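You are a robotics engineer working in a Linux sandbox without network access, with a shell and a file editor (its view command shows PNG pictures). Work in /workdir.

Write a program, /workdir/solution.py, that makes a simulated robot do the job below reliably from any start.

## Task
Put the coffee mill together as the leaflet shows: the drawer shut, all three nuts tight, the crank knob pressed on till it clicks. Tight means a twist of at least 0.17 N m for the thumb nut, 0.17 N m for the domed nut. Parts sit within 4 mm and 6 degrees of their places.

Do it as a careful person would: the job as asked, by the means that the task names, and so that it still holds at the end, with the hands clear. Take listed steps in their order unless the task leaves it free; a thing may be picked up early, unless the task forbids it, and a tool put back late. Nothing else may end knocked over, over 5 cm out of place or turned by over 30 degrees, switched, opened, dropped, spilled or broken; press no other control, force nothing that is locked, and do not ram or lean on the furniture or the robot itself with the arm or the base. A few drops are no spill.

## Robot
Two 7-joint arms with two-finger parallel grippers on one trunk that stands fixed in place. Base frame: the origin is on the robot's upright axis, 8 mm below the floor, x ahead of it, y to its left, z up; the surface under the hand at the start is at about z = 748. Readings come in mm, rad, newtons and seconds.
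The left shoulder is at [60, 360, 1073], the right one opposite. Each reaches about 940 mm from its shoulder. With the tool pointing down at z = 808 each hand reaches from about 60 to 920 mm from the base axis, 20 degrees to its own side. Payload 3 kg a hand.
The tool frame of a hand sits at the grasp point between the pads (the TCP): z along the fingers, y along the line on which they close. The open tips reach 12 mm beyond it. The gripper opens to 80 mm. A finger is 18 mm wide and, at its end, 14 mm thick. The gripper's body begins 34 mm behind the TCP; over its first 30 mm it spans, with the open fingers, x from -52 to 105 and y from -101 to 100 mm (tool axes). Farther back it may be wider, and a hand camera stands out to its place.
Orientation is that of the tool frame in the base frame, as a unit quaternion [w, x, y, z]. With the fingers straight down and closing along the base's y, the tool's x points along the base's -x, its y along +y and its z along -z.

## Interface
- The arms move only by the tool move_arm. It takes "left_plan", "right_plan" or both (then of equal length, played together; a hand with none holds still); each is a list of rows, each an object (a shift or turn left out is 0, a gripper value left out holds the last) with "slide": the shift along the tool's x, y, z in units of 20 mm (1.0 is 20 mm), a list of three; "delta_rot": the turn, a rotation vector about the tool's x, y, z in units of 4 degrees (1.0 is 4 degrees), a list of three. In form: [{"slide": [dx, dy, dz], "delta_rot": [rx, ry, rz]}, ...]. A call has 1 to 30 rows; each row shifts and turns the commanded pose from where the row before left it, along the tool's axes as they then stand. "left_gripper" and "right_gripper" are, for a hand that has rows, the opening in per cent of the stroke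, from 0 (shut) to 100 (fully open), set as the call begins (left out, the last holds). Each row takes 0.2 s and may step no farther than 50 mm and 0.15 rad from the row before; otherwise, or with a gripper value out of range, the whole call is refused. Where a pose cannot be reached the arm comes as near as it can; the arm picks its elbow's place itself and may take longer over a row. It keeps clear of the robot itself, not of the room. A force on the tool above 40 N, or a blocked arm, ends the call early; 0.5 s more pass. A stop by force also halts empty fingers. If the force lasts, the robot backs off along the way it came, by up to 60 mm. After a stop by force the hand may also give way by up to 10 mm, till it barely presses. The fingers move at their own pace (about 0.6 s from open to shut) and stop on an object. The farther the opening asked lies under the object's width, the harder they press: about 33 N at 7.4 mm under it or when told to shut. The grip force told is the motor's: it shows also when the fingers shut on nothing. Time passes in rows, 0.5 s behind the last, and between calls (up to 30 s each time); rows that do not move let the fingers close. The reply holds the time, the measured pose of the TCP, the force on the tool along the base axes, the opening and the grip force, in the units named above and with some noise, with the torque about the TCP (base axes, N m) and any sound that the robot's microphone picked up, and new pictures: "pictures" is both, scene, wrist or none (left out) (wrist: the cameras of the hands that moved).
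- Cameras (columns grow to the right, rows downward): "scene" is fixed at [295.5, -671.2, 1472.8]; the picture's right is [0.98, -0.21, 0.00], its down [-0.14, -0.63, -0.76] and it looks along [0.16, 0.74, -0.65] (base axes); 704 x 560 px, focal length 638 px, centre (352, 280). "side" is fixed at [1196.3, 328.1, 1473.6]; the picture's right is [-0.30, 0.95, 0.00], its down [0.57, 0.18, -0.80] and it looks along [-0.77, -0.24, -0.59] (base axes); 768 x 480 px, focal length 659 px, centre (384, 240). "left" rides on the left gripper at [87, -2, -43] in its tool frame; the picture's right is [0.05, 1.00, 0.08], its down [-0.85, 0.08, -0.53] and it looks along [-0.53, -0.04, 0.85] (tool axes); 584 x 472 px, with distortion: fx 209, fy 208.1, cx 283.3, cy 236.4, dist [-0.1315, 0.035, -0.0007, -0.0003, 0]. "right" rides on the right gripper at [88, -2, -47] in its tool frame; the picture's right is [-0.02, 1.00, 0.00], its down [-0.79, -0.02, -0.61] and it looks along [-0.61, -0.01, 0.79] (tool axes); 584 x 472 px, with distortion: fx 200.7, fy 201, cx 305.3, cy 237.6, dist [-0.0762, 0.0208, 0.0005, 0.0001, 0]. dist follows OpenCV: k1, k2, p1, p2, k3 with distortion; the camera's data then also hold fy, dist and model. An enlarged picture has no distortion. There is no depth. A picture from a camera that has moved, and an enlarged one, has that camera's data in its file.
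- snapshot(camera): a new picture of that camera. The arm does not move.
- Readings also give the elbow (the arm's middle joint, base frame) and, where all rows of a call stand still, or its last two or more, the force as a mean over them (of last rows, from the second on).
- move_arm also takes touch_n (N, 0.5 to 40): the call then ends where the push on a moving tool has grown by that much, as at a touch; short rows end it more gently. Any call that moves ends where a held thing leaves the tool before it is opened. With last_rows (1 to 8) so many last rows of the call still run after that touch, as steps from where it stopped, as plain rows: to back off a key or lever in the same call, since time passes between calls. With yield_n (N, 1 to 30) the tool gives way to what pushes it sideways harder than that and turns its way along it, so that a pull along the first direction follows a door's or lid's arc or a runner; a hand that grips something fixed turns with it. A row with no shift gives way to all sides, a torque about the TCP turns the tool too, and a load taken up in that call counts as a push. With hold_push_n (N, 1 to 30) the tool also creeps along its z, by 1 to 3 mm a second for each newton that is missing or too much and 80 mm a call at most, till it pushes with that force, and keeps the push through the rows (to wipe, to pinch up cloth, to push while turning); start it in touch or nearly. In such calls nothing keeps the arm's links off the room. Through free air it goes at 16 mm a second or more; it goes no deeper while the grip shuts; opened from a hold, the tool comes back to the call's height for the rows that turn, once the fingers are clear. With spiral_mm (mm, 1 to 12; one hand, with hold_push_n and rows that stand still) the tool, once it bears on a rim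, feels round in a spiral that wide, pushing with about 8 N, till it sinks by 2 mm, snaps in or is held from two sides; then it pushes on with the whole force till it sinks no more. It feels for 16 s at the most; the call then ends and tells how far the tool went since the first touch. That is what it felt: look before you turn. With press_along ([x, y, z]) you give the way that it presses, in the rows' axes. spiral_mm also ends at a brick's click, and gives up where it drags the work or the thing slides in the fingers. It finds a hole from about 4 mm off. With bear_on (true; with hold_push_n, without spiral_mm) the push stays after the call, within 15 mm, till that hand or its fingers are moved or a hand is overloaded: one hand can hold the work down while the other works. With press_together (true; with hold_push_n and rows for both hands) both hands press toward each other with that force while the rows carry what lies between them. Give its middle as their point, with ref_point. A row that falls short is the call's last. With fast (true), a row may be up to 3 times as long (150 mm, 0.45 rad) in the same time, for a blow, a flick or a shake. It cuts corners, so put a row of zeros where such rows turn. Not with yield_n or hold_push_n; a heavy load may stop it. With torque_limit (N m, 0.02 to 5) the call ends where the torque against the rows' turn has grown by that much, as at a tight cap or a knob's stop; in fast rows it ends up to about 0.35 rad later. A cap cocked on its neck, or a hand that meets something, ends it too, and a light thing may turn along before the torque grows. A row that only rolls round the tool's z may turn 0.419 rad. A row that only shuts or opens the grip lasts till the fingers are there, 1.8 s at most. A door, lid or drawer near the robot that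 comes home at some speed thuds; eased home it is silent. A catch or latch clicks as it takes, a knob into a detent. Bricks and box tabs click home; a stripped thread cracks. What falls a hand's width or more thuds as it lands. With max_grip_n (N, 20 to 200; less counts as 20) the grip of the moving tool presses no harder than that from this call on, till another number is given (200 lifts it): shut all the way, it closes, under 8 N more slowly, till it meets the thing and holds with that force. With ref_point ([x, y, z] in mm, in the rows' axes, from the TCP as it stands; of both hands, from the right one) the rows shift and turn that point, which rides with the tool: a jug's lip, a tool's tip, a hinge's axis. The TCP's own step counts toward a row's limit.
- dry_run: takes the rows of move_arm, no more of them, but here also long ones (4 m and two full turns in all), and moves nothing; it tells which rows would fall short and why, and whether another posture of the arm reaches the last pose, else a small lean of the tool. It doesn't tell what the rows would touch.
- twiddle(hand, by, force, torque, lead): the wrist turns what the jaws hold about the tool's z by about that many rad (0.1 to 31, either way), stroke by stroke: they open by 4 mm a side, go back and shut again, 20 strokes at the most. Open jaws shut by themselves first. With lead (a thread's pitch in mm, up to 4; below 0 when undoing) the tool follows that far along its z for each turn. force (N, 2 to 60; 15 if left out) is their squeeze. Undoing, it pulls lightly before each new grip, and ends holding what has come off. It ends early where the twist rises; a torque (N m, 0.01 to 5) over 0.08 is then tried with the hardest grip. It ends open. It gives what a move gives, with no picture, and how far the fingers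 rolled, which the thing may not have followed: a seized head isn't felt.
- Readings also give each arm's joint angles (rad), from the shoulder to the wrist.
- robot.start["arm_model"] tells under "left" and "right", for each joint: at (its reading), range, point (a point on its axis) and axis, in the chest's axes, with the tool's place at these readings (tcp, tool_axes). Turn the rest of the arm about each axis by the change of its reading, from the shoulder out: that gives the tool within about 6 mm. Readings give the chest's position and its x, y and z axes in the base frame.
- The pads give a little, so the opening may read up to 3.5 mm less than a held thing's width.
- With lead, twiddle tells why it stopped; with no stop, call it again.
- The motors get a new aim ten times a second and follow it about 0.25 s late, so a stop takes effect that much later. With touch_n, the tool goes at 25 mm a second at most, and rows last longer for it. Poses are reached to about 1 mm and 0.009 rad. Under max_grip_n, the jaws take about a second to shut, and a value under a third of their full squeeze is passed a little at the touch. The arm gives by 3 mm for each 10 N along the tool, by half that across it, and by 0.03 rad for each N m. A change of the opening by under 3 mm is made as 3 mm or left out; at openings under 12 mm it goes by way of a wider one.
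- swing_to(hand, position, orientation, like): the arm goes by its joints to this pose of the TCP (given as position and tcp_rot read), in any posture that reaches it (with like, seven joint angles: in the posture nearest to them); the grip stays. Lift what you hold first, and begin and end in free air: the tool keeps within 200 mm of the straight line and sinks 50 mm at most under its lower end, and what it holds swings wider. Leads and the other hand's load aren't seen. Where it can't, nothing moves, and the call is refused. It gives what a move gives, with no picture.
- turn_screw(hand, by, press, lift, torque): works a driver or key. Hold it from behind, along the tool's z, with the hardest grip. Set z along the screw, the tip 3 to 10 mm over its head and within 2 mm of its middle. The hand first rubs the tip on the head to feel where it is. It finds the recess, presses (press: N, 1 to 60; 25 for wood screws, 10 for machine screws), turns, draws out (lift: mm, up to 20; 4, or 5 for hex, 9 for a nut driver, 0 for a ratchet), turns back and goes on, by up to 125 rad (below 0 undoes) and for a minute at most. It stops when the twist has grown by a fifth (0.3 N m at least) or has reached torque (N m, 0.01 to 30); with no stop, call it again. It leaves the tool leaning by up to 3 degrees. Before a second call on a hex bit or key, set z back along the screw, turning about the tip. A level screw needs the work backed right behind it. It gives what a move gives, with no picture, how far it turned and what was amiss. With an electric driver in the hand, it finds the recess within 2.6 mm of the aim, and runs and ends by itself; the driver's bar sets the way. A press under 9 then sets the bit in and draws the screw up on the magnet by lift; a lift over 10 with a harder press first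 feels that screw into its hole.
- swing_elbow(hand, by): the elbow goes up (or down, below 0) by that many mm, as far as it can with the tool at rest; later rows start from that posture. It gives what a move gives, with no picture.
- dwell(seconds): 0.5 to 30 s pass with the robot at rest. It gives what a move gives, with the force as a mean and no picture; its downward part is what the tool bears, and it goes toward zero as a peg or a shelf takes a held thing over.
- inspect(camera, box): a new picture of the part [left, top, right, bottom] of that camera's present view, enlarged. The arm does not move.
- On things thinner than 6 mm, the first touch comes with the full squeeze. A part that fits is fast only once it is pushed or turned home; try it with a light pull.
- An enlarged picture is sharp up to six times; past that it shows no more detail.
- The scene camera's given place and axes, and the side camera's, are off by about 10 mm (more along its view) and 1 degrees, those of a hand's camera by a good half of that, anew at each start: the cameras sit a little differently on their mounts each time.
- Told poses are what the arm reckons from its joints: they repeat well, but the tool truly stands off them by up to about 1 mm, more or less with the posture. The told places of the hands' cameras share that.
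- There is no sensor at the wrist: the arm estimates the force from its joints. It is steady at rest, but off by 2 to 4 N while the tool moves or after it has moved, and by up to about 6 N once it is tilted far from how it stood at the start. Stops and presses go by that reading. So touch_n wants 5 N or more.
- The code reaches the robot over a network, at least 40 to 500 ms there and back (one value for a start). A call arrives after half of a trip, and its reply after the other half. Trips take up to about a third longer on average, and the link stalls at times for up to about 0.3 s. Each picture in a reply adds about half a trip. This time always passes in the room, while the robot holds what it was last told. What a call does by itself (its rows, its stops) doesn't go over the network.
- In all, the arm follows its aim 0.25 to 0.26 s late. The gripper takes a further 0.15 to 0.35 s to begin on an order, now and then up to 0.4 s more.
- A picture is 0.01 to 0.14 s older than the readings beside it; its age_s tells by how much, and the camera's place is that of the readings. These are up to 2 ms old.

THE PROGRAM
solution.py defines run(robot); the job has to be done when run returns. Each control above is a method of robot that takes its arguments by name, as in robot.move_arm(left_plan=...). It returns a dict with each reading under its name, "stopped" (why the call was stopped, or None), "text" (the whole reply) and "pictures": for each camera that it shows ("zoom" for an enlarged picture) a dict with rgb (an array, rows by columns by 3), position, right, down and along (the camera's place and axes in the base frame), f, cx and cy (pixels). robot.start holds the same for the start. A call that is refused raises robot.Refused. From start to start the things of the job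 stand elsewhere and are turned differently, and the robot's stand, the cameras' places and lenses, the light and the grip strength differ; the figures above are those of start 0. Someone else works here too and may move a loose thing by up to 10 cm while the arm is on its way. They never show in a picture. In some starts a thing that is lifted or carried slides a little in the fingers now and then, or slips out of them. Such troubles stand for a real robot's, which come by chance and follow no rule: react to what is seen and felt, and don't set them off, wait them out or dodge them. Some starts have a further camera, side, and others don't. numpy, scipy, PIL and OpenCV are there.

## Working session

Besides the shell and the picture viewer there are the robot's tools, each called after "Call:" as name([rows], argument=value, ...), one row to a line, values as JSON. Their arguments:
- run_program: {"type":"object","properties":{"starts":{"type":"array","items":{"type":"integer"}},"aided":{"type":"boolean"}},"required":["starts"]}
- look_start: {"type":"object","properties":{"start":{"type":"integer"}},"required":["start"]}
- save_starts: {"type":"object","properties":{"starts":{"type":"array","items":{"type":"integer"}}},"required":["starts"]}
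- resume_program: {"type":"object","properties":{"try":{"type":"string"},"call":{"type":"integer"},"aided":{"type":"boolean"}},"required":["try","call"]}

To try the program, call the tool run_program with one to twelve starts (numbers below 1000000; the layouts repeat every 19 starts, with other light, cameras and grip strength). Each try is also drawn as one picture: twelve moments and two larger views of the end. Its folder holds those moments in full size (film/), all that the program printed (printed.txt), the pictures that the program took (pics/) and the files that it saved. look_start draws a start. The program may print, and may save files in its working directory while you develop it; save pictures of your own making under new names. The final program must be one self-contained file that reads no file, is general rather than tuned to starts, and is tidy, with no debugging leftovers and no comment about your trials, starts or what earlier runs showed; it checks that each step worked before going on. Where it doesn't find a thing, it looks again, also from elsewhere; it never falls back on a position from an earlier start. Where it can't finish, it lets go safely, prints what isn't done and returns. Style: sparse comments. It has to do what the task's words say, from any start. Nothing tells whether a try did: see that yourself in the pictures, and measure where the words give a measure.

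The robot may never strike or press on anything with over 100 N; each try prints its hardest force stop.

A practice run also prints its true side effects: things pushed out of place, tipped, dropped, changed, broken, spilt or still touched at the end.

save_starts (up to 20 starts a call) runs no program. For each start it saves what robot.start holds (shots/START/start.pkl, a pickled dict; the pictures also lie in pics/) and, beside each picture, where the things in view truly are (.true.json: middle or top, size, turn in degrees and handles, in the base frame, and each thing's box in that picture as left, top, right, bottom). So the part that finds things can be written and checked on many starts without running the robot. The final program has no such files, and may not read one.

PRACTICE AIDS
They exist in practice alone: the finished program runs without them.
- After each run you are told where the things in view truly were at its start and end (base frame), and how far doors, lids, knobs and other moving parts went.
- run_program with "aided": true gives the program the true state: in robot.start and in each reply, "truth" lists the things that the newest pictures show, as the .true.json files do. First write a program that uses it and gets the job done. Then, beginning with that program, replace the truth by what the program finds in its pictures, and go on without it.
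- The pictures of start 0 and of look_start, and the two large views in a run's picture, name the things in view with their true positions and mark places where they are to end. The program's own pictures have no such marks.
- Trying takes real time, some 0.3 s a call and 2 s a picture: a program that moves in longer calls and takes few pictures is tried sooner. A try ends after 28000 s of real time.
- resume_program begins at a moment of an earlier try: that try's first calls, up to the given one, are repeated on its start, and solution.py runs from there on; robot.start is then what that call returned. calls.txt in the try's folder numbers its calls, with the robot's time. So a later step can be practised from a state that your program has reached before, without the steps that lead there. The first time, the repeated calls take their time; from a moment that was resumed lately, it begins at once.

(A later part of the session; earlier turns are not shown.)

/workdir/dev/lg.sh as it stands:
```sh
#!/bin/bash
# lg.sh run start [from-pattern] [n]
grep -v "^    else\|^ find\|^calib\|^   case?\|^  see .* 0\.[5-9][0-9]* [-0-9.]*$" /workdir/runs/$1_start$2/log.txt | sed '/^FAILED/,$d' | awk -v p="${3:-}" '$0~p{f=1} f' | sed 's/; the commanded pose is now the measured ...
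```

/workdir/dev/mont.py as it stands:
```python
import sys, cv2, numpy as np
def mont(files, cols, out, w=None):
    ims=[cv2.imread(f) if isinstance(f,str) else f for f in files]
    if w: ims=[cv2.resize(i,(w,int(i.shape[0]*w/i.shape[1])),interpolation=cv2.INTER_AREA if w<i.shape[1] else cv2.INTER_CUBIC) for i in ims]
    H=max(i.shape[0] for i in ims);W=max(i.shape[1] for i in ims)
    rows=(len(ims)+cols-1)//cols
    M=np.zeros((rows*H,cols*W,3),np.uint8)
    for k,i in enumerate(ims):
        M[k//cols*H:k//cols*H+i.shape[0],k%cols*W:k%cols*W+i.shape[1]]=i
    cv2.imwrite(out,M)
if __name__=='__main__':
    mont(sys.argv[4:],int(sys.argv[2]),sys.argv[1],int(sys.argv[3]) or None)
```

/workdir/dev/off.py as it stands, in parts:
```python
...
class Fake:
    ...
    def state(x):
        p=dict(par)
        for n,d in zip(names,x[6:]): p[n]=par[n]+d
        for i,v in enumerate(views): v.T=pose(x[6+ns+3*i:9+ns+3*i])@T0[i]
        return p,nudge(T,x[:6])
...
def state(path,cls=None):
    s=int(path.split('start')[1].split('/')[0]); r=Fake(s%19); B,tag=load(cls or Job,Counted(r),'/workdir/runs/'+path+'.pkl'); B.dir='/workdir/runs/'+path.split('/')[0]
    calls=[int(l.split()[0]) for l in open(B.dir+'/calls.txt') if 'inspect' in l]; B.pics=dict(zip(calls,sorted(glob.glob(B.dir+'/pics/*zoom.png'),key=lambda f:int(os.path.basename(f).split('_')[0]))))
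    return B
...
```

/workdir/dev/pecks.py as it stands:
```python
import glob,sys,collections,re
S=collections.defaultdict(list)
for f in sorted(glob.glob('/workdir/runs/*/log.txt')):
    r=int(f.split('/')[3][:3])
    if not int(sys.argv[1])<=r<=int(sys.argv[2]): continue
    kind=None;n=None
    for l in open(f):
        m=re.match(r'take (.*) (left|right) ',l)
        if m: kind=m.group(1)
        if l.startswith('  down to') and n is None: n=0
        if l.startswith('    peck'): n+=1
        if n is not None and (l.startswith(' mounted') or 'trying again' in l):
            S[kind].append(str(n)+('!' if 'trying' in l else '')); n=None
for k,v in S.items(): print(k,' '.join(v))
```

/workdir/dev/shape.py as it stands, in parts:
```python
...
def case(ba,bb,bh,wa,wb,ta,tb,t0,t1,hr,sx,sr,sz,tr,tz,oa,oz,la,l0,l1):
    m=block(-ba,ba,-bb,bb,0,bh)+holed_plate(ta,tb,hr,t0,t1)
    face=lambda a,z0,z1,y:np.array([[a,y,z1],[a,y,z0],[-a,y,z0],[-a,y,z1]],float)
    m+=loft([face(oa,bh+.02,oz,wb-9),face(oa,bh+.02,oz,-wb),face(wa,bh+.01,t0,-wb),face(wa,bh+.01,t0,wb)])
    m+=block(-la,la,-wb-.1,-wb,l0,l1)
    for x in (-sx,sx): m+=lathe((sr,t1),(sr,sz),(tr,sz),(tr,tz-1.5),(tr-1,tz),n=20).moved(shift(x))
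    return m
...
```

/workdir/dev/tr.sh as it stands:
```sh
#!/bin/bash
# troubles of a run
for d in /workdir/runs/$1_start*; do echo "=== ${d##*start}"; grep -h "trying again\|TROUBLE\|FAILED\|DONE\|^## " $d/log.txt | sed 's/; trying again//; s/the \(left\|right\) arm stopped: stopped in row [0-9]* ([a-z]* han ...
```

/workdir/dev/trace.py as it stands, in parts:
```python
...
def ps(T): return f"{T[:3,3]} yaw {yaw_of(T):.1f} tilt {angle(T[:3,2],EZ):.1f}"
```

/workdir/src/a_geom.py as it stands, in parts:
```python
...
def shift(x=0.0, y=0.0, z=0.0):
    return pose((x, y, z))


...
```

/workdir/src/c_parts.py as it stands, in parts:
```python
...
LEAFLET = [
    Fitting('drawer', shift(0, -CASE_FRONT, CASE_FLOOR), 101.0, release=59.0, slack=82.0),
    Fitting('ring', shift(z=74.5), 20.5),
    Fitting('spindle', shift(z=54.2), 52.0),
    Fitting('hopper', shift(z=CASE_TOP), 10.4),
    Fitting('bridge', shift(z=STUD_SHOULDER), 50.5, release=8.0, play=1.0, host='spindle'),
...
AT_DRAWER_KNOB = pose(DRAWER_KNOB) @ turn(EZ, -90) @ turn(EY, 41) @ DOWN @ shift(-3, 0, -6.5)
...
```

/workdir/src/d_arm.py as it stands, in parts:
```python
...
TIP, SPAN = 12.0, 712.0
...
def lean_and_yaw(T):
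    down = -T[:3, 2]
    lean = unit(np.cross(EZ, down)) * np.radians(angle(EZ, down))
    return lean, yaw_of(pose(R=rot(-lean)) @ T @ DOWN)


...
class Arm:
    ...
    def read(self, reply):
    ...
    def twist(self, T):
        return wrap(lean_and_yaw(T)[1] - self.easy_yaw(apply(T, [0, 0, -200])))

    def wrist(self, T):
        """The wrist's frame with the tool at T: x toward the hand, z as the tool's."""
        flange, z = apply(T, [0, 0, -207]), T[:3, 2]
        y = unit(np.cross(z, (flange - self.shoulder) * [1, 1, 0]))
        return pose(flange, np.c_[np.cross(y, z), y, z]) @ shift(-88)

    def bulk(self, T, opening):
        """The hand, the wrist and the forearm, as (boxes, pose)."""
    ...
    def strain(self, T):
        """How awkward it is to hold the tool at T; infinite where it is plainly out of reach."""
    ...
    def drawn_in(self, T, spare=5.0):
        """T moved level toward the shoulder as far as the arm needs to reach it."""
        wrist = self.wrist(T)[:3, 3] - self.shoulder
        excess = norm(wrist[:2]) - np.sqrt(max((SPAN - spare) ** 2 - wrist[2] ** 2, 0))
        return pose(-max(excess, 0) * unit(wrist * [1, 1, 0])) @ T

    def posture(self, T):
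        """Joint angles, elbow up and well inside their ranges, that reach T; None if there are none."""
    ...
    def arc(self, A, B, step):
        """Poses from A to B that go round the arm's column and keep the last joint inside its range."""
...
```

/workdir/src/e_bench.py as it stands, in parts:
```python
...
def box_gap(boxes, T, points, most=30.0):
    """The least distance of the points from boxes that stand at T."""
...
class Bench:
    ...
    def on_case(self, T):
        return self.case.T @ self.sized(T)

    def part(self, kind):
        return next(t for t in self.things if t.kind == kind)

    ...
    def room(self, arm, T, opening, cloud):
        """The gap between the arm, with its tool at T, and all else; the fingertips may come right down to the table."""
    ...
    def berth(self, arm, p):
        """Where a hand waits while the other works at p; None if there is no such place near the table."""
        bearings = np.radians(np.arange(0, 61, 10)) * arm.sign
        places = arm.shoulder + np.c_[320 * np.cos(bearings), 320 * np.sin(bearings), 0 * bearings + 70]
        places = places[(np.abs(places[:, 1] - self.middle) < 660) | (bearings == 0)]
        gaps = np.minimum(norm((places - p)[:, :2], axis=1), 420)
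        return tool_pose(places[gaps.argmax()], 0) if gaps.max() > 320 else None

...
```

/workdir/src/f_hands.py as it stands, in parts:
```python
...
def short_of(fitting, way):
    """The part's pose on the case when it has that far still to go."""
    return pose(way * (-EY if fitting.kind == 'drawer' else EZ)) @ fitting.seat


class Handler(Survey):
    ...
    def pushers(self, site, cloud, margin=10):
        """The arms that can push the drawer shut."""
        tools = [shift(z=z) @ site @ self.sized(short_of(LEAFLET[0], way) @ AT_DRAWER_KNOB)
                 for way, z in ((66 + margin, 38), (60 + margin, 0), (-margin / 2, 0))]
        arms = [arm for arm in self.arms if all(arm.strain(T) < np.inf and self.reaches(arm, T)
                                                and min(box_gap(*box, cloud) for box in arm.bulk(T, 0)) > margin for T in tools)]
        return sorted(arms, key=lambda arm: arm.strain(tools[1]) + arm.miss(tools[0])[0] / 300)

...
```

Call:
run_program(starts=[79,83,85,87,91,93,92,84], aided=true)

```text
start 79: the program ran to its end; ended at 1921 s after 881 calls; force stops 0; side effects: none; picture: runs/043_start79/film.png
truly, at the start (base frame, mm): mill case middle [460.0, 325.0, 813.0], turned -102.0 degrees; grounds drawer middle [272.0, 669.0, 756.0], turned 169.0 degrees; burr ring middle [613.0, 344.0, 749.0], turned -152.0 degrees; burr spindle middle [615.0, 576.0, 802.0], turned 170.0 degrees; bean hopper middle [345.0, 489.0, 756.0], turned 49.0 degrees; bridge bar middle [607.0, 143.0, 750.0], turned -83.0 degrees; half lid middle [423.0, -77.0, 745.0], turned 4.0 degrees; half lid middle [552.0, -156.0, 745.0], turned -99.0 degrees; spacer sleeve middle [733.0, 41.0, 739.0], turned -136.0 degrees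; setting ring middle [486.0, 189.0, 737.0], turned 119.0 degrees; crank arm middle [327.0, 319.0, 745.0], turned 60.0 degrees; thumb nut middle [639.0, -32.0, 739.0], turned -95.0 degrees; thumb nut middle [678.0, 218.0, 739.0], turned 165.0 degrees; domed nut middle [357.0, 69.0, 742.0], turned 177.0 degrees; crank knob middle [550.0, 0.0, 747.0], turned -4.0 degrees; parts rest middle [581.0, 140.0, 739.0], turned -83.0 degrees
truly, at the end (base frame, mm): mill case middle [480.0, 366.0, 813.0], turned -37.0 degrees; grounds drawer middle [467.0, 349.0, 767.0], turned -37.0 degrees; burr ring middle [480.0, 366.0, 823.0], turned -70.0 degrees; burr spindle middle [480.0, 366.0, 856.0], turned 138.0 degrees; bean hopper middle [481.0, 366.0, 851.0], turned 42.0 degrees; bridge bar middle [480.0, 366.0, 879.0], turned -37.0 degrees; half lid middle [499.0, 391.0, 880.0], turned -37.0 degrees; half lid middle [461.0, 342.0, 880.0], turned 142.0 degrees; spacer sleeve middle [480.0, 366.0, 889.0], turned -147.0 degrees; setting ring middle [480.0, 366.0, 900.0], turned 140.0 degrees; crank arm middle [513.0, 342.0, 916.0], turned -36.0 degrees; thumb nut middle [433.0, 402.0, 889.0], turned 1.0 degrees; thumb nut middle [527.0, 331.0, 889.0], turned -157.0 degrees; domed nut middle [480.0, 366.0, 924.0], turned 114.0 degrees; crank knob middle [549.0, 316.0, 931.0], turned -110.0 degrees

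start 83: the program ran to its end; ended at 1414 s after 781 calls; force stops 1, the hardest at 40 N; side effects: none; picture: runs/043_start83/film.png
truly, at the start (base frame, mm): mill case middle [615.0, 68.0, 816.0], turned 161.0 degrees; grounds drawer middle [403.0, 169.0, 759.0], turned 65.0 degrees; burr ring middle [730.0, 357.0, 752.0], turned -26.0 degrees; burr spindle middle [648.0, 384.0, 805.0], turned 67.0 degrees; bean hopper middle [366.0, 326.0, 759.0], turned -172.0 degrees; bridge bar middle [645.0, -126.0, 753.0], turned -94.0 degrees; half lid middle [615.0, -312.0, 748.0], turned -156.0 degrees; half lid middle [526.0, -354.0, 748.0], turned -109.0 degrees; spacer sleeve middle [341.0, -16.0, 742.0], turned 109.0 degrees; setting ring middle [437.0, -51.0, 740.0], turned -75.0 degrees; crank arm middle [354.0, -338.0, 748.0], turned 123.0 degrees; thumb nut middle [714.0, -188.0, 742.0], turned 5.0 degrees; thumb nut middle [381.0, -327.0, 742.0], turned 94.0 degrees; domed nut middle [526.0, 133.0, 745.0], turned 178.0 degrees; crank knob middle [443.0, -225.0, 750.0], turned -95.0 degrees; spindle holder middle [564.0, 234.0, 747.0], turned -126.0 degrees
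truly, at the end (base frame, mm): mill case middle [690.0, 71.0, 816.0], turned -78.0 degrees; grounds drawer middle [669.0, 67.0, 770.0], turned -78.0 degrees; burr ring middle [690.0, 71.0, 826.0], turned -32.0 degrees; burr spindle middle [690.0, 71.0, 859.0], turned 7.0 degrees; bean hopper middle [690.0, 71.0, 854.0], turned 155.0 degrees; bridge bar middle [691.0, 71.0, 882.0], turned -78.0 degrees; half lid middle [720.0, 77.0, 883.0], turned -78.0 degrees; half lid middle [660.0, 65.0, 883.0], turned 102.0 degrees; spacer sleeve middle [691.0, 71.0, 892.0], turned -155.0 degrees; setting ring middle [691.0, 71.0, 903.0], turned 8.0 degrees; crank arm middle [699.0, 31.0, 919.0], turned -78.0 degrees; thumb nut middle [702.0, 14.0, 892.0], turned 137.0 degrees; thumb nut middle [679.0, 129.0, 892.0], turned -154.0 degrees; domed nut middle [691.0, 71.0, 927.0], turned 71.0 degrees; crank knob middle [708.0, -12.0, 934.0], turned -150.0 degrees

start 85: the program ran to its end; ended at 1467 s after 830 calls; force stops 2, the hardest at 40 N; side effects: none; picture: runs/043_start85/film.png
truly, at the start (base frame, mm): mill case middle [640.0, -16.0, 833.0], turned -47.0 degrees; grounds drawer middle [463.0, 146.0, 774.0], turned -19.0 degrees; burr ring middle [667.0, 317.0, 766.0], turned -150.0 degrees; burr spindle middle [364.0, -31.0, 821.0], turned 175.0 degrees; bean hopper middle [432.0, 339.0, 774.0], turned 35.0 degrees; bridge bar middle [630.0, -233.0, 767.0], turned 111.0 degrees; half lid middle [474.0, -270.0, 762.0], turned -126.0 degrees; half lid middle [561.0, -383.0, 762.0], turned -170.0 degrees; spacer sleeve middle [479.0, -5.0, 757.0], turned 134.0 degrees; setting ring middle [431.0, -144.0, 754.0], turned -133.0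 degrees; crank arm middle [358.0, -362.0, 763.0], turned 5.0 degrees; thumb nut middle [328.0, 55.0, 756.0], turned -32.0 degrees; thumb nut middle [393.0, -96.0, 756.0], turned 70.0 degrees; domed nut middle [742.0, -240.0, 759.0], turned 66.0 degrees; crank knob middle [493.0, -446.0, 764.0], turned 109.0 degrees; parts rest middle [611.0, -221.0, 756.0], turned -77.0 degrees
truly, at the end (base frame, mm): mill case middle [640.0, -15.0, 833.0], turned -138.0 degrees; grounds drawer middle [625.0, 1.0, 785.0], turned -138.0 degrees; burr ring middle [639.0, -15.0, 842.0], turned 162.0 degrees; burr spindle middle [640.0, -14.0, 876.0], turned 128.0 degrees; bean hopper middle [640.0, -14.0, 871.0], turned -29.0 degrees; bridge bar middle [640.0, -14.0, 900.0], turned 42.0 degrees; half lid middle [662.0, -39.0, 901.0], turned -138.0 degrees; half lid middle [619.0, 8.0, 901.0], turned 43.0 degrees; spacer sleeve middle [640.0, -14.0, 910.0], turned 100.0 degrees; setting ring middle [640.0, -15.0, 922.0], turned -141.0 degrees; crank arm middle [609.0, -43.0, 938.0], turned -137.0 degrees; thumb nut middle [595.0, -55.0, 910.0], turned -148.0 degrees; thumb nut middle [684.0, 26.0, 910.0], turned -11.0 degrees; domed nut middle [640.0, -15.0, 946.0], turned 168.0 degrees; crank knob middle [576.0, -74.0, 954.0], turned -107.0 degrees

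start 87: the program ran to its end; ended at 1567 s after 870 calls; force stops 0; side effects: none; picture: runs/043_start87/film.png
truly, at the start (base frame, mm): mill case middle [608.0, 129.0, 822.0], turned -65.0 degrees; grounds drawer middle [617.0, 444.0, 762.0], turned -167.0 degrees; burr ring middle [779.0, 169.0, 755.0], turned 173.0 degrees; burr spindle middle [803.0, 331.0, 811.0], turned -14.0 degrees; bean hopper middle [580.0, 277.0, 762.0], turned 74.0 degrees; bridge bar middle [664.0, -121.0, 755.0], turned 63.0 degrees; half lid middle [451.0, -315.0, 750.0], turned 177.0 degrees; half lid middle [730.0, -341.0, 750.0], turned -19.0 degrees; spacer sleeve middle [553.0, -106.0, 745.0], turned -16.0 degrees; setting ring middle [772.0, -113.0, 742.0], turned -87.0 degrees; crank arm middle [780.0, 12.0, 751.0], turned -4.0 degrees; thumb nut middle [750.0, 72.0, 745.0], turned 150.0 degrees; thumb nut middle [525.0, -47.0, 745.0], turned 87.0 degrees; domed nut middle [526.0, -206.0, 747.0], turned -96.0 degrees; crank knob middle [471.0, -77.0, 752.0], turned -126.0 degrees; parts rest middle [660.0, -114.0, 744.0], turned -91.0 degrees
truly, at the end (base frame, mm): mill case middle [629.0, 140.0, 822.0], turned -64.0 degrees; grounds drawer middle [609.0, 130.0, 774.0], turned -64.0 degrees; burr ring middle [629.0, 139.0, 832.0], turned -146.0 degrees; burr spindle middle [629.0, 140.0, 867.0], turned -68.0 degrees; bean hopper middle [629.0, 140.0, 862.0], turned 52.0 degrees; bridge bar middle [629.0, 140.0, 891.0], turned 115.0 degrees; half lid middle [658.0, 153.0, 893.0], turned -65.0 degrees; half lid middle [600.0, 126.0, 893.0], turned 116.0 degrees; spacer sleeve middle [629.0, 140.0, 902.0], turned -61.0 degrees; setting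 ring middle [629.0, 140.0, 913.0], turned -67.0 degrees; crank arm middle [649.0, 101.0, 930.0], turned -63.0 degrees; thumb nut middle [603.0, 195.0, 901.0], turned 55.0 degrees; thumb nut middle [656.0, 84.0, 901.0], turned 67.0 degrees; domed nut middle [629.0, 140.0, 938.0], turned 43.0 degrees; crank knob middle [670.0, 60.0, 946.0], turned -109.0 degrees

start 91: the program ran to its end; ended at 1674 s after 867 calls; force stops 0; side effects: none; picture: runs/043_start91/film.png
truly, at the start (base frame, mm): mill case middle [535.0, 180.0, 818.0], turned -66.0 degrees; grounds drawer middle [426.0, 335.0, 761.0], turned 79.0 degrees; burr ring middle [663.0, 472.0, 755.0], turned 140.0 degrees; burr spindle middle [665.0, 365.0, 807.0], turned 16.0 degrees; bean hopper middle [462.0, 465.0, 762.0], turned 102.0 degrees; bridge bar middle [637.0, 38.0, 756.0], turned -78.0 degrees; half lid middle [595.0, -167.0, 750.0], turned -124.0 degrees; half lid middle [448.0, -97.0, 750.0], turned 137.0 degrees; spacer sleeve middle [659.0, 210.0, 745.0], turned -33.0 degrees; setting ring middle [391.0, 86.0, 742.0], turned 130.0 degrees; crank arm middle [736.0, -155.0, 751.0], turned -61.0 degrees; thumb nut middle [444.0, 117.0, 745.0], turned -115.0 degrees; thumb nut middle [481.0, 35.0, 745.0], turned -107.0 degrees; domed nut middle [707.0, -189.0, 748.0], turned 127.0 degrees; crank knob middle [348.0, -8.0, 752.0], turned -47.0 degrees; spindle holder middle [543.0, 389.0, 750.0], turned -46.0 degrees
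truly, at the end (base frame, mm): mill case middle [538.0, 220.0, 818.0], turned -80.0 degrees; grounds drawer middle [517.0, 216.0, 773.0], turned -80.0 degrees; burr ring middle [538.0, 220.0, 827.0], turned 115.0 degrees; burr spindle middle [538.0, 220.0, 859.0], turned 5.0 degrees; bean hopper middle [538.0, 220.0, 854.0], turned 38.0 degrees; bridge bar middle [537.0, 220.0, 881.0], turned -80.0 degrees; half lid middle [508.0, 215.0, 883.0], turned 101.0 degrees; half lid middle [568.0, 225.0, 883.0], turned -80.0 degrees; spacer sleeve middle [538.0, 220.0, 891.0], turned -18.0 degrees; setting ring middle [538.0, 220.0, 902.0], turned -173.0 degrees; crank arm middle [545.0, 181.0, 918.0], turned -79.0 degrees; thumb nut middle [548.0, 164.0, 891.0], turned -13.0 degrees; thumb nut middle [528.0, 277.0, 891.0], turned -24.0 degrees; domed nut middle [538.0, 220.0, 926.0], turned 59.0 degrees; crank knob middle [553.0, 139.0, 933.0], turned -94.0 degrees; spindle holder middle [543.0, 389.0, 750.0], turned -46.0 degrees

start 93: the program ran to its end; ended at 1541 s after 768 calls; force stops 0; side effects: none; picture: runs/043_start93/film.png
truly, at the start (base frame, mm): mill case middle [483.0, 63.0, 832.0], turned -108.0 degrees; grounds drawer middle [479.0, 256.0, 772.0], turned 148.0 degrees; burr ring middle [595.0, 352.0, 765.0], turned 69.0 degrees; burr spindle middle [768.0, 278.0, 821.0], turned -161.0 degrees; bean hopper middle [457.0, 473.0, 773.0], turned -130.0 degrees; bridge bar middle [597.0, -126.0, 766.0], turned 76.0 degrees; half lid middle [531.0, -330.0, 761.0], turned 162.0 degrees; half lid middle [316.0, -184.0, 761.0], turned -15.0 degrees; spacer sleeve middle [350.0, 165.0, 755.0], turned -166.0 degrees;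 setting ring middle [397.0, -91.0, 752.0], turned 116.0 degrees; crank arm middle [654.0, 12.0, 761.0], turned -104.0 degrees; thumb nut middle [459.0, -239.0, 755.0], turned 61.0 degrees; thumb nut middle [419.0, -195.0, 755.0], turned -80.0 degrees; domed nut middle [682.0, -153.0, 758.0], turned 21.0 degrees; crank knob middle [356.0, -275.0, 763.0], turned 115.0 degrees; spindle holder middle [644.0, 266.0, 760.0], turned -134.0 degrees
truly, at the end (base frame, mm): mill case middle [485.0, 61.0, 832.0], turned -152.0 degrees; grounds drawer middle [475.0, 81.0, 784.0], turned -152.0 degrees; burr ring middle [485.0, 62.0, 842.0], turned 6.0 degrees; burr spindle middle [485.0, 61.0, 877.0], turned -156.0 degrees; bean hopper middle [485.0, 61.0, 871.0], turned -145.0 degrees; bridge bar middle [485.0, 61.0, 900.0], turned 28.0 degrees; half lid middle [469.0, 91.0, 902.0], turned 28.0 degrees; half lid middle [500.0, 33.0, 902.0], turned -152.0 degrees; spacer sleeve middle [485.0, 61.0, 911.0], turned 146.0 degrees; setting ring middle [485.0, 61.0, 922.0], turned 116.0 degrees; crank arm middle [448.0, 40.0, 939.0], turned -151.0 degrees; thumb nut middle [431.0, 33.0, 911.0], turned 18.0 degrees; thumb nut middle [539.0, 90.0, 911.0], turned -133.0 degrees; domed nut middle [485.0, 61.0, 947.0], turned -27.0 degrees; crank knob middle [408.0, 18.0, 955.0], turned -50.0 degrees

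start 92: the program ran to its end; ended at 374 s after 215 calls; force stops 2, the hardest at 62 N; side effects: none; picture: runs/043_start92/film.png
truly, at the start (base frame, mm): mill case middle [620.0, 184.0, 817.0], turned -76.0 degrees; grounds drawer middle [474.0, 303.0, 758.0], turned -95.0 degrees; burr ring middle [684.0, 497.0, 751.0], turned 104.0 degrees; burr spindle middle [495.0, 168.0, 805.0], turned 82.0 degrees; bean hopper middle [549.0, 481.0, 759.0], turned 118.0 degrees; bridge bar middle [672.0, -37.0, 752.0], turned -50.0 degrees; half lid middle [512.0, -148.0, 747.0], turned -166.0 degrees; half lid middle [615.0, -210.0, 747.0], turned -12.0 degrees; spacer sleeve middle [618.0, 299.0, 741.0], turned 168.0 degrees; setting ring middle [788.0, -116.0, 739.0], turned 152.0 degrees; crank arm middle [473.0, 20.0, 747.0], turned 96.0 degrees; thumb nut middle [522.0, 28.0, 741.0], turned -145.0 degrees; thumb nut middle [405.0, 191.0, 741.0], turned 177.0 degrees; domed nut middle [499.0, 79.0, 744.0], turned -121.0 degrees; crank knob middle [659.0, 76.0, 749.0], turned 12.0 degrees; parts rest middle [660.0, -43.0, 742.0], turned -55.0 degrees
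truly, at the end (base frame, mm): mill case middle [540.0, 248.0, 817.0], turned -131.0 degrees; grounds drawer middle [479.0, 301.0, 769.0], turned -131.0 degrees; burr ring middle [684.0, 497.0, 751.0], turned 104.0 degrees; burr spindle middle [540.0, -56.0, 805.0], turned 91.0 degrees; bean hopper middle [549.0, 481.0, 759.0], turned 118.0 degrees; bridge bar middle [672.0, -37.0, 752.0], turned -50.0 degrees; half lid middle [512.0, -148.0, 747.0], turned -166.0 degrees; half lid middle [615.0, -210.0, 747.0], turned -12.0 degrees; spacer sleeve middle [618.0, 299.0, 741.0], turned 168.0 degrees; setting ring middle [788.0, -116.0, 739.0], turned 152.0 degrees; crank arm middle [473.0, 20.0, 747.0], turned 96.0 degrees; thumb nut middle [522.0, 28.0, 741.0], turned -145.0 degrees; thumb nut middle [405.0, 191.0, 741.0], turned 177.0 degrees; domed nut middle [499.0, 79.0, 744.0], turned -121.0 degrees; crank knob middle [661.0, 69.0, 749.0], turned -51.0 degrees; leaflet middle [830.0, 224.0, 873.0], turned -78.0 degrees

start 84: the program ran to its end; ended at 1893 s after 910 calls; force stops 1, the hardest at 40 N; side effects: none; picture: runs/043_start84/film.png
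truly, at the start (base frame, mm): mill case middle [712.0, 65.0, 814.0], turned 97.0 degrees; grounds drawer middle [416.0, 50.0, 756.0], turned 7.0 degrees; burr ring middle [609.0, 284.0, 748.0], turned 140.0 degrees; burr spindle middle [388.0, 272.0, 803.0], turned 132.0 degrees; bean hopper middle [497.0, 242.0, 756.0], turned 43.0 degrees; bridge bar middle [728.0, -148.0, 750.0], turned -73.0 degrees; half lid middle [705.0, -371.0, 744.0], turned -11.0 degrees; half lid middle [892.0, -157.0, 744.0], turned -33.0 degrees; spacer sleeve middle [597.0, -222.0, 739.0], turned 23.0 degrees; setting ring middle [834.0, -345.0, 736.0], turned -91.0 degrees; crank arm middle [562.0, -394.0, 745.0], turned -155.0 degrees; thumb nut middle [590.0, -138.0, 739.0], turned 133.0 degrees; thumb nut middle [631.0, -42.0, 739.0], turned 71.0 degrees; domed nut middle [500.0, -347.0, 742.0], turned -131.0 degrees; crank knob middle [473.0, -195.0, 746.0], turned 175.0 degrees; spindle holder middle [646.0, 207.0, 744.0], turned -76.0 degrees
truly, at the end (base frame, mm): mill case middle [634.0, 46.0, 814.0], turned -39.0 degrees; grounds drawer middle [620.0, 29.0, 767.0], turned -39.0 degrees; burr ring middle [633.0, 47.0, 824.0], turned 100.0 degrees; burr spindle middle [634.0, 47.0, 858.0], turned 46.0 degrees; bean hopper middle [633.0, 47.0, 852.0], turned 5.0 degrees; bridge bar middle [634.0, 47.0, 881.0], turned -39.0 degrees; half lid middle [653.0, 72.0, 883.0], turned -38.0 degrees; half lid middle [613.0, 22.0, 883.0], turned 142.0 degrees; spacer sleeve middle [634.0, 47.0, 891.0], turned 61.0 degrees; setting ring middle [634.0, 47.0, 902.0], turned -41.0 degrees; crank arm middle [667.0, 21.0, 919.0], turned -38.0 degrees; thumb nut middle [680.0, 9.0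, 891.0], turned -43.0 degrees; thumb nut middle [587.0, 84.0, 891.0], turned -121.0 degrees; domed nut middle [634.0, 47.0, 927.0], turned 157.0 degrees; crank knob middle [703.0, -7.0, 934.0], turned -114.0 degrees
```

```bash
cd /workdir; dev/tr.sh 043; python3 dev/pecks.py 43 43; grep -h "force" runs/043_start*/calls.txt | head -3 | cut -c1-200; cat dev/l2.sh; grep -n "trace_reply" -A12 dev/trace.py | head -30
```

```text
=== 79
the case is not yet where it was to go t=207 n=95 make_room>move_in>slide_case 
the drawer is not where it was t=241 n=99 fetch>carry>take 
SLIP t=359 n=144 line_up>travel>fly>go 
SLIP t=1062 n=467 fetch>carry>travel>fly>go 
the right arm stopped: stopped in row 3 (left hand): the arm was blocked (arm near the other arm); the commanded pose is now the m t=1687 n=769 tighten>move>go 
DONE t=1921 n=881
=== 83
DONE t=1414 n=781
=== 84
the fingers lost the domed nut t=1523 n=719 tighten>screw>stroke 
the domed nut is not where it was t=1544 n=729 tighten>come_over 
the domed nut is not where it was t=1567 n=745 tighten>come_over 
DONE t=1893 n=910
=== 85
SLIP t=230 n=124 line_up>travel>fly>go 
the lid is not where it was t=875 n=468 fetch>take 
SLIP t=1004 n=546 fetch>take>move>go 
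the right arm stopped: stopped in row 2 (right hand): the force on the tool passed its limit at 40 N (the readings are from after  t=1065 n=592 fetch>carry>take>home_in>move>go 
SLIP t=1083 n=604 fetch>carry>take>move>go 
DONE t=1467 n=830
=== 87
the drawer has turned in the fingers t=283 n=143 slide_in>check_hold 
SLIP t=921 n=494 line_up>travel>fly>go 
the lid did not go in t=980 n=531 mount>put_on 
DONE t=1567 n=870
=== 91
the domed nut is not where it was t=576 n=301 fetch>get_at>uncover>put_aside>carry>take 
the fingers met something by the sleeve t=1089 n=550 fetch>carry>take 
the fingers met something by the sleeve t=1119 n=568 fetch>carry>take 
DONE t=1674 n=867
=== 92
the right arm stopped: stopped in row 30 (right hand): the force on the tool passed its limit at 62 N (the readings are from after t=330 n=181 shut>travel>fly>go 
the right arm stopped: stopped in row 3 (right hand): the force on the tool passed its limit at 40 N (the readings are from after  t=336 n=185 shut>travel>fly>go 
the mill is not where it was t=342 n=191 shut>sight_mill 
there is no room to push the drawer t=360 n=203 shut 
there is no room to push the drawer t=364 n=205 shut 
there is no room to push the drawer t=366 n=207 shut 
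there is no room to push the drawer t=368 n=209 shut 
there is no room to push the drawer t=370 n=211 shut 
there is no room to push the drawer t=372 n=213 shut 
there is no room to push the drawer t=374 n=215 shut 
FAILED t=374 n=215 Traceback (most recent call last):
    else: B.assemble(undone); B.withdraw(); print('DONE',now())=== 93
DONE t=1541 n=768
ring 0 0 0 0 0 0 0
spindle 0 0 0 0 0 0 0
hopper 0 1 0 0 0 1 0
bridge 2 4 8 0 10 6 1
thumb nut 0 0 0 0 0 3 0 0 0 0 0 0 0 0
lid 0 0 0 0 0 0 0 0 3! 0 0 0 1 0 0
sleeve 7 8 1 0 9 8 12
setting ring 0 0 2 0 0 0 0
crank 0 0 0 0 0 0 0
domed nut 3 0 0 0 0 0 2
knob 8 0 0 0 0 0 2
#!/bin/bash
# terse log: l2.sh run start from n
/workdir/dev/lg.sh $1 $2 "$3" 2000 | grep -v "^  mill.* 0\.[5-9][0-9]*$\|bias\|stroke [0-9]* .*False\|elbow\|out of reach, appr\|^== saved\|^  width\|torque grew" | cut -c1-${5:-150} | head -${4:-50}
20:def trace_reply(arm, r):
21-    TR['t'] = r['t']
22-    extra = [l for l in r['text'].split('\n') if l and not l.startswith(('left_', 'right_', 'chest', 't:', 'truth', 'stops so far', 'left joints allow', 'right joints allow')) and 'changed by as much as was asked' not in l]
23-    if extra: print('   >', r['t'], arm.side, ' | '.join(extra)[:400])
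24-def trace_picture(arm, r):
25-    for t in r.get('truth') or []: TR['truth'].setdefault(t['name'], []).append(t)
26-    TR['last'] = r.get('truth')
27-def ps(T): return f"{T[:3,3]} yaw {yaw_of(T):.1f} tilt {angle(T[:3,2],EZ):.1f}"
```

```bash
cd /workdir && dev/l2.sh 043 92 "mounted drawer" 30 230; sed -n '178,186p' runs/043_start92/calls.txt | cut -c1-160; cat src/g_site.py
```

```text
 mounted drawer [57.98  3.72  4.1 ] t=315 n=178
  > 330.5 right stopped in row 30 (right hand): the force on the tool passed its limit at 62 N (the readings are from after the stop)
the right arm stopped: stopped in row 30 (right hand): the force on the tool passed its limit at 62 N (the readings are from after the stop); trying again
!! TROUBLE t=330 n=181 shut>travel>fly>go 
  > 336.1 right stopped in row 3 (right hand): the force on the tool passed its limit at 40 N (the readings are from after the stop)
the right arm stopped: stopped in row 3 (right hand): the force on the tool passed its limit at 40 N (the readings are from after the stop); trying again
!! TROUBLE t=336 n=185 shut>travel>fly>go 
  mill [-0.45  0.37  1.27] yaw 0.4 tilt 0.0 0.17
the mill is not where it was; trying again
!! TROUBLE t=342 n=191 shut>sight_mill 
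there is no room to push the drawer; trying again
!! TROUBLE t=360 n=203 shut 
there is no room to push the drawer; trying again
!! TROUBLE t=364 n=205 shut 
there is no room to push the drawer; trying again
!! TROUBLE t=366 n=207 shut 
there is no room to push the drawer; trying again
!! TROUBLE t=368 n=209 shut 
there is no room to push the drawer; trying again
!! TROUBLE t=370 n=211 shut 
there is no room to push the drawer; trying again
!! TROUBLE t=372 n=213 shut 
there is no room to push the drawer; trying again
!! TROUBLE t=374 n=215 shut 
178 315.3 s inspect
179 322.1 s move_arm
180 323.8 s swing_elbow
181 330.5 s move_arm
182 331.5 s move_arm
183 332.5 s move_arm
184 334.9 s move_arm
185 336.1 s move_arm
186 337.1 s move_arm


# ---------------------------------------------------------------- making room

class Planner(Handler):
    def post(self, site, bearing, out=0.0):
        """The tool's pose where its shut fingers stand in the crank's way."""
        return pose(site[:3, 3]) @ turn(EZ, bearing) @ self.sized(shift(88 + out, 0, 184)) @ turn(EY, 45) @ DOWN @ turn(EZ, 180)

    def teams(self, site, crank_yaw):
        """Ways for one arm to turn the domed nut while the other stops the crank, as (cost, arm, the other's bearing)."""
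        nut = apply(site, [0, 0, 200 * self.scale])
        for arm in self.arms:
            other = self.other(arm)
            for aside in (0, -15, 15, -30, 30, -45):
                bearing = other.bearing(nut) + 180 + aside * other.sign
                tools = [(arm, tool_pose(nut + z * EZ, bearing + yaw)) for z, yaw in ((0, -45), (0, 45), (90, 0))]
                tools += [(other, self.post(site, bearing, out)) for out in (0, 70)]
                cost = sum(a.strain(T) for a, T in tools) / 3 + abs(aside + 10) / 20
                if cost < np.inf and abs(wrap(bearing - crank_yaw)) > 25 and all(a.posture(T) is not None for a, T in tools):
                    yield cost, arm, bearing

    def boxed_in(self, thing, site):
        """Whether the mill, at the site or a little nearer, will keep the hands from the thing when its turn comes."""
        count = max(k for k, f in enumerate(LEAFLET) if f.kind == thing.kind)
        nearer = pose(6 * unit((thing.middle - site[:3, 3]) * [1, 1, 0]) + 2 * EZ) @ site
        return not any(self.holds(thing, thing.T, cloud=self.grown(nearer, count)))

    def suits(self, site, staying):
        return (self.pushers(site, staying) and any(self.teams(site, yaw_of(site)))
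                and all(any(self.places(self.part(f.kind), f, site, self.grown(site, k))) for k, f in enumerate(LEAFLET))
                and (site is self.case.T or self.case_hold(site)))

    def case_hold(self, site):
        """The best hold in which the case can be slid to the site."""
        cloud = self.cloud(self.case, *(t for t in self.loose() if t.kind != 'spindle'))
        holds = []
        for hold in self.holds(self.case, self.case.T, cloud=cloud):
            tools = [T @ hold.grip.G for T in between(self.case.T, site, 30, 0.25)]
            cost = hold.cost + max(map(hold.arm.strain, tools))
            if cost < np.inf and all(self.room(hold.arm, T, hold.opening, cloud) > 14 and self.reaches(hold.arm, T) for T in tools):
                holds.append(hold._replace(cost=cost))
        return min(holds, key=lambda hold: hold.cost, default=None)

    def sites(self, strict):
        """Poses of the case in which the mill might be built, those with the least shifting about first."""
        things = [t for t in self.things if t is not self.case]
        clouds = [t.cloud()[::len(t.cloud()) // (600 if t.kind == 'leaflet' else 120) + 1] for t in things]
        points, owner = np.vstack(clouds), np.repeat(np.arange(len(things)), list(map(len, clouds)))
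        kinds = np.array([t.kind for t in things])
        stuck = [t for t in self.loose() if not any(self.holds(t, t.T, cloud=self.grown(self.case.T, 2 * (t.kind == 'spindle'))))
                 and any(self.holds(t, t.T, cloud=self.cloud(*self.mill(), *self.loose())))]
        movable = [t in self.loose() and t not in stuck for t in things]
        bother = np.where(movable, 1.0 + 8 * (kinds == 'spindle') + (kinds == 'drawer'), 100.0)
        shoulders = np.array([arm.shoulder[:2] for arm in self.arms])
        in_reach = np.array([norm(shoulders - t.middle[:2], axis=1) < 800 for t in things])
        direct = [hold for hold in self.picks(self.part('drawer')) if hold.grip.exact]
        entry, sites = self.sized(short_of(LEAFLET[0], 110)), []
        for x, y, yaw in np.mgrid[-160:161:20, -160:161:20, -165:166:15].reshape(3, -1).T:
            site = shift(x, y) @ self.case.T @ turn(EZ, yaw) if x or y or yaw else self.case.T
            spans = norm(shoulders - site[:2, 3], axis=1)
            swept, before = self.claimed(site, points, 13)
            moved = ~in_reach[:, spans < 750].any(1) & movable
            moved[owner[swept | before & (kinds[owner] != 'drawer')]] = True
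            moved[kinds == 'drawer'] |= all(hold.arm.strain(site @ entry @ hold.grip.G) == np.inf for hold in direct)
            cost = bother[moved].sum() + ((spans.min() - 540) / 170) ** 8
            cost += (site is not self.case.T) * (1.2 + np.hypot(x, y) / 150 + abs(yaw) / 150)
            if cost < 100 and (x == y == 0 or cv2.pointPolygonTest(self.ground, site[:2, 3], True) > 80):
                sites.append((cost, site, ~moved & (kinds != 'drawer')))
        given = []
        for cost, site, stays in sorted(sites, key=lambda s: s[0]):
            if (all(norm(apply(site - T, self.case.mesh.corners()), axis=1).max() > 35 for T in given)
                    and not any(self.boxed_in(t, site) for t in stuck if strict) and self.suits(site, points[stays[owner]])):
                print('site', round(cost, 1), ps(site), 'from', ps(self.case.T))  #DEV
                given.append(site)
                yield site

    def choose_site(self):
        tried = []
        for strict in (True, False):
            for site in islice(self.sites(strict), 6):
                tried.append((Rehearsal(self).steps_done(site), site))
                if tried[-1][0] == len(LEAFLET):
                    return site
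        if not tried:
            raise Trouble('found no room to build the mill in')
        return max(tried, key=lambda t: t[0])[1]

    def slide_case(self, site, hold):
        self.unload()
        self.take(self.case, hold, 9)
        hold.arm.go([shift(z=9) @ T @ inv(hold.arm.hold) for T in between(self.case.T, site, 7, 0.06)])
        self.set_down(hold._replace(T=site))
        self.find_again(self.case)
        if not self.case.near(site):
            raise Trouble('the case is not yet where it was to go')

    def move_in(self, site):
        """Puts aside what is in the way or could not be reached later, and slides the case to its site."""
        self.goal, hold = site, site is not self.case.T and self.case_hold(site)
        for thing in sorted(self.loose(), key=lambda t: -t.middle[2]):
            if self.in_the_way(thing, thing.cloud(), 11).any() or self.boxed_in(thing, site) and self.picks(thing):
                self.put_aside(thing, self.get_at(thing))
        if hold:
            self.slide_case(site, hold)
        self.goal, self.roomy = None, True

    def make_room(self):
        self.move_in(self.choose_site())


class Rehearsal(Planner):
    """Goes through the job on a copy of the model, with the robot at rest."""

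    def __init__(self, planner):
        vars(self).update(vars(planner))
        self.things, self.arms = list(map(copy, self.things)), list(map(copy, self.arms))
        self.case = self.part('case')
        for arm in self.arms:
            arm.load = None

    def take(self, thing, hold, lift=0.0):
        pass

    def carry(self, thing, pick, place):
        tipped, thing.T = thing.tipped(), place.T
        if tipped:
            self.topple(thing)

    def topple(self, thing):
        thing.T = shift(*thing.middle[:2]) @ self.lies(thing)[0][0]
        return True

    def shove(self, thing):
        return False

    def slide_case(self, site, hold):
        self.case.T = site

    def steps_done(self, site):
        try:
            self.move_in(site)
            for fitting in LEAFLET:
                thing = self.next_part(fitting)
                self.fetch(thing, fitting)
                thing.T, thing.seated = self.on_case(fitting.seat), True
        except Trouble as trouble:  #DEV
            print('  rehearsal:', trouble)  #DEV
        except Trouble:
            pass
        return len(self.mill()) - 1
```

View /workdir/runs/043_start92/film.png

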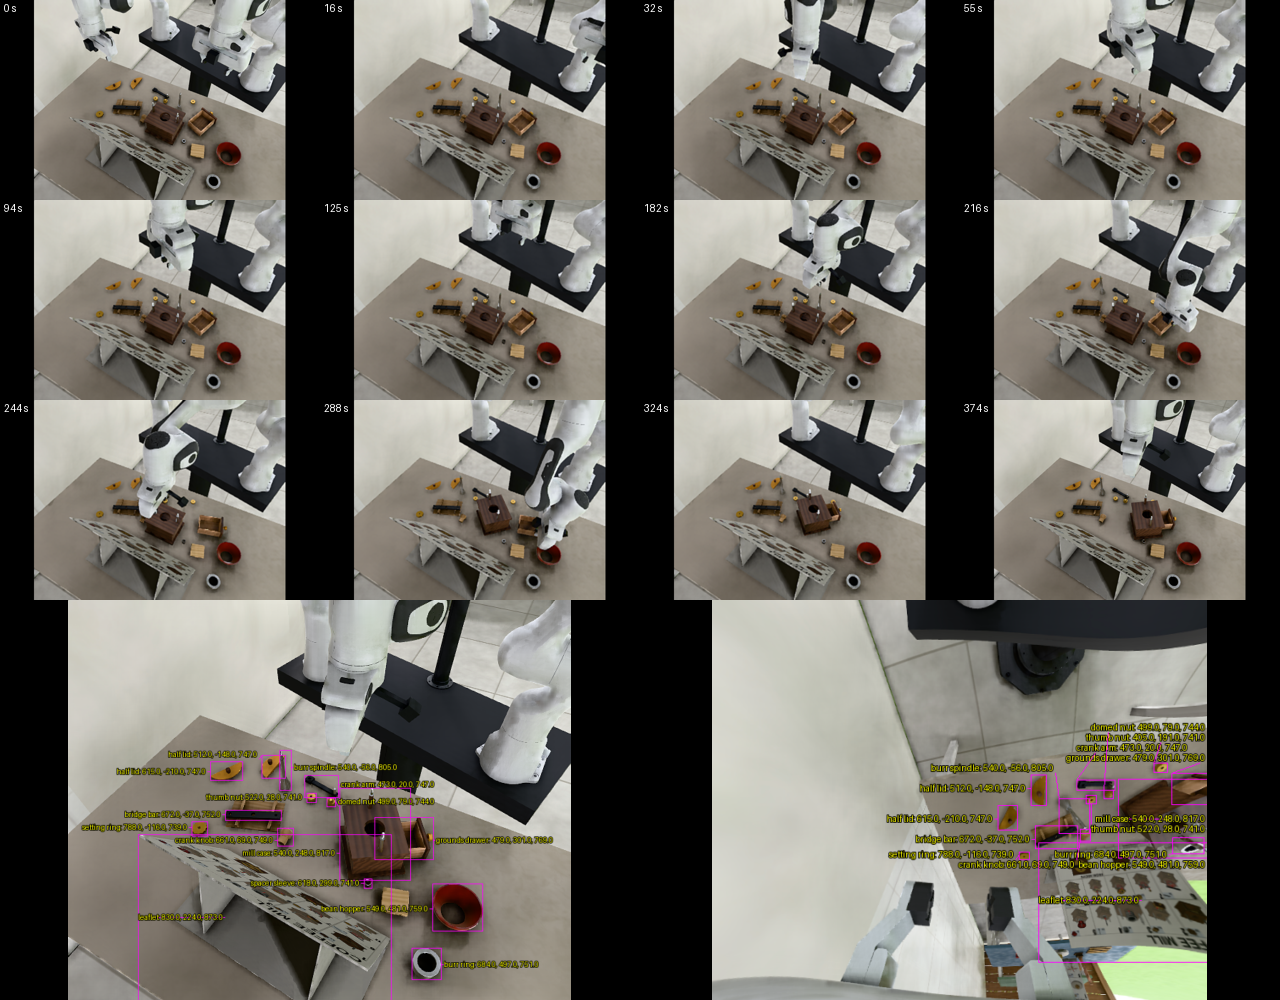

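```bash
cd /workdir && ls runs/043_start92/ runs/043_start92/film; grep -n "^site" runs/043_start92/log.txt; sed -n '/^def state/,/^def /p' dev/off.py; cat > /tmp/a.py <<'E'
exec(open('/workdir/dev/off.py').read())
B=state('043_start92/state_181')
print(ps(B.case.T))
arms=B.pushers(B.case.T,B.cloud(B.part('drawer'),B.case),1); print([a.side for a in arms])
T=shift(z=38)@B.on_case(short_of(LEAFLET[0],66)@AT_DRAWER_KNOB)
for a in B.arms:
    print(a.side,a.strain(T),a.twist(T),a.posture(T),ps(T),lean_and_yaw(T))
    print([box_gap(*b,B.cloud()) for b in a.bulk(T,30)], a.wrist(T)[:3,3])
a=B.arms[1]; S=B.berth(a,B.case.middle); print(ps(S))
cloud=B.cloud()
for height in np.arange(T[2,3],B.table+480,20):
    b=a.drawn_in(shift(z=height-T[2,3])@T); ac=a.arc(S,b,36)
    g=[min(B.room(a,P,80,cloud),P[2,3]-TIP-B.table) for P in ac]
    if min(g)>20: break
print(height,len(ac))
for P,x in zip(ac,g): print(P[:3,3].round(),round(x),round(a.twist(P)),a.posture(P))
E
python3 /tmp/a.py
```

```text
runs/043_start92/:
calls.txt
film
film.png
fit
log.txt
pics
printed.txt
solution.py
state_151.pkl
state_178.pkl
state_181.pkl
state_185.pkl
state_191.pkl
state_203.pkl
state_205.pkl
state_207.pkl
state_209.pkl
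state_211.pkl
state_213.pkl
state_215.pkl
state_93.pkl

runs/043_start92/film:
00_0s.png
01_16s.png
02_32s.png
03_55s.png
04_94s.png
05_125s.png
06_182s.png
07_216s.png
08_244s.png
09_288s.png
10_324s.png
11_374s.png
34:site 12.9 [558.71 182.67 736.24] yaw -121.3 tilt 0.0 from [618.71 182.67 736.24] yaw -76.3 tilt 0.0
def state(path,cls=None):
    s=int(path.split('start')[1].split('/')[0]); r=Fake(s%19); B,tag=load(cls or Job,Counted(r),'/workdir/runs/'+path+'.pkl'); B.dir='/workdir/runs/'+path.split('/')[0]
    calls=[int(l.split()[0]) for l in open(B.dir+'/calls.txt') if 'inspect' in l]; B.pics=dict(zip(calls,sorted(glob.glob(B.dir+'/pics/*zoom.png'),key=lambda f:int(os.path.basename(f).split('_')[0]))))
    return B
def viewat(B,n,side,width):
[558.34 181.32 735.04] yaw -122.0 tilt 0.0
['right']
left inf -160.75021572963544 None [428.19 262.68 811.65] yaw -32.0 tilt 139.0 (array([-0.38, -0.61,  0.  ]), np.float64(147.9909036524144))
[np.float64(24.30727203140857), 30.0, 30.0] [240.38 323.4  919.51]
right 5.67066652663166 33.3568737206692 [ 1.21  0.99 -0.03  1.26 -0.75  1.17 -0.99] [428.19 262.68 811.65] yaw -32.0 tilt 139.0 (array([-0.38, -0.61,  0.  ]), np.float64(147.9909036524144))
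[np.float64(24.30727203140857), 30.0, 30.0] [275.89 255.41 977.01]
[ 380.11 -359.58 1142.8 ] yaw 180.0 tilt 180.0
871.6469171656003 26
[ 395. -346. 1132.] 30 -42 [ 0.05 -0.73  0.    2.58 -0.02  1.27 -0.05]
[ 410. -332. 1122.] 30 -39 [ 0.1  -0.69  0.    2.58 -0.04  1.2  -0.09]
[ 424. -316. 1112.] 30 -36 [ 0.14 -0.64  0.    2.58 -0.06  1.13 -0.13]
[ 437. -299. 1101.] 30 -34 [ 0.19 -0.59 -0.    2.58 -0.09  1.07 -0.17]
[ 450. -281. 1091.] 30 -31 [ 0.24 -0.54 -0.    2.57 -0.12  1.01 -0.2 ]
[ 461. -262. 1080.] 30 -28 [ 0.28 -0.48 -0.    2.56 -0.15  0.96 -0.23]
[ 472. -242. 1070.] 30 -25 [ 0.33 -0.42 -0.    2.55 -0.19  0.91 -0.26]
[ 482. -220. 1059.] 30 -22 [ 0.37 -0.36 -0.    2.53 -0.23  0.86 -0.28]
[ 490. -198. 1049.] 30 -20 [ 0.42 -0.3  -0.    2.5  -0.28  0.82 -0.3 ]
[ 498. -175. 1039.] 30 -17 [ 0.46 -0.24 -0.    2.47 -0.33  0.79 -0.32]
[ 504. -151. 1028.] 30 -14 [ 0.51 -0.18 -0.01  2.43 -0.38  0.77 -0.33]
[ 509. -127. 1018.] 30 -11 [ 0.55 -0.11 -0.01  2.39 -0.44  0.76 -0.34]
[ 513. -101. 1007.] 30 -8 [ 0.6  -0.05 -0.01  2.35 -0.49  0.75 -0.36]
[516. -75. 997.] 30 -5 [ 0.65  0.01 -0.02  2.3  -0.54  0.75 -0.38]
[517. -49. 986.] 30 -2 [ 0.69  0.08 -0.02  2.25 -0.58  0.76 -0.4 ]
[516. -21. 976.] 30 1 [ 0.74  0.14 -0.02  2.19 -0.62  0.78 -0.43]
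[515.   6. 966.] 30 4 [ 0.79  0.21 -0.02  2.13 -0.65  0.8  -0.46]
[511.  34. 955.] 30 7 [ 0.84  0.27 -0.02  2.07 -0.68  0.83 -0.5 ]
[507.  63. 945.] 30 10 [ 0.89  0.34 -0.02  2.   -0.7   0.86 -0.54]
[500.  91. 934.] 30 14 [ 0.93  0.4  -0.02  1.92 -0.72  0.89 -0.59]
[492. 120. 924.] 27 17 [ 0.98  0.47 -0.03  1.84 -0.73  0.94 -0.65]
[483. 149. 913.] 30 20 [ 1.03  0.55 -0.03  1.75 -0.74  0.98 -0.72]
[472. 177. 903.] 30 23 [ 1.08  0.62 -0.03  1.66 -0.74  1.03 -0.79]
[459. 206. 893.] 30 27 [ 1.12  0.7  -0.03  1.56 -0.74  1.09 -0.86]
[444. 234. 882.] 30 30 [ 1.17  0.79 -0.03  1.44 -0.74  1.15 -0.94]
[428. 263. 872.] 30 33 [ 1.21  0.88 -0.03  1.31 -0.73  1.22 -1.03]
```

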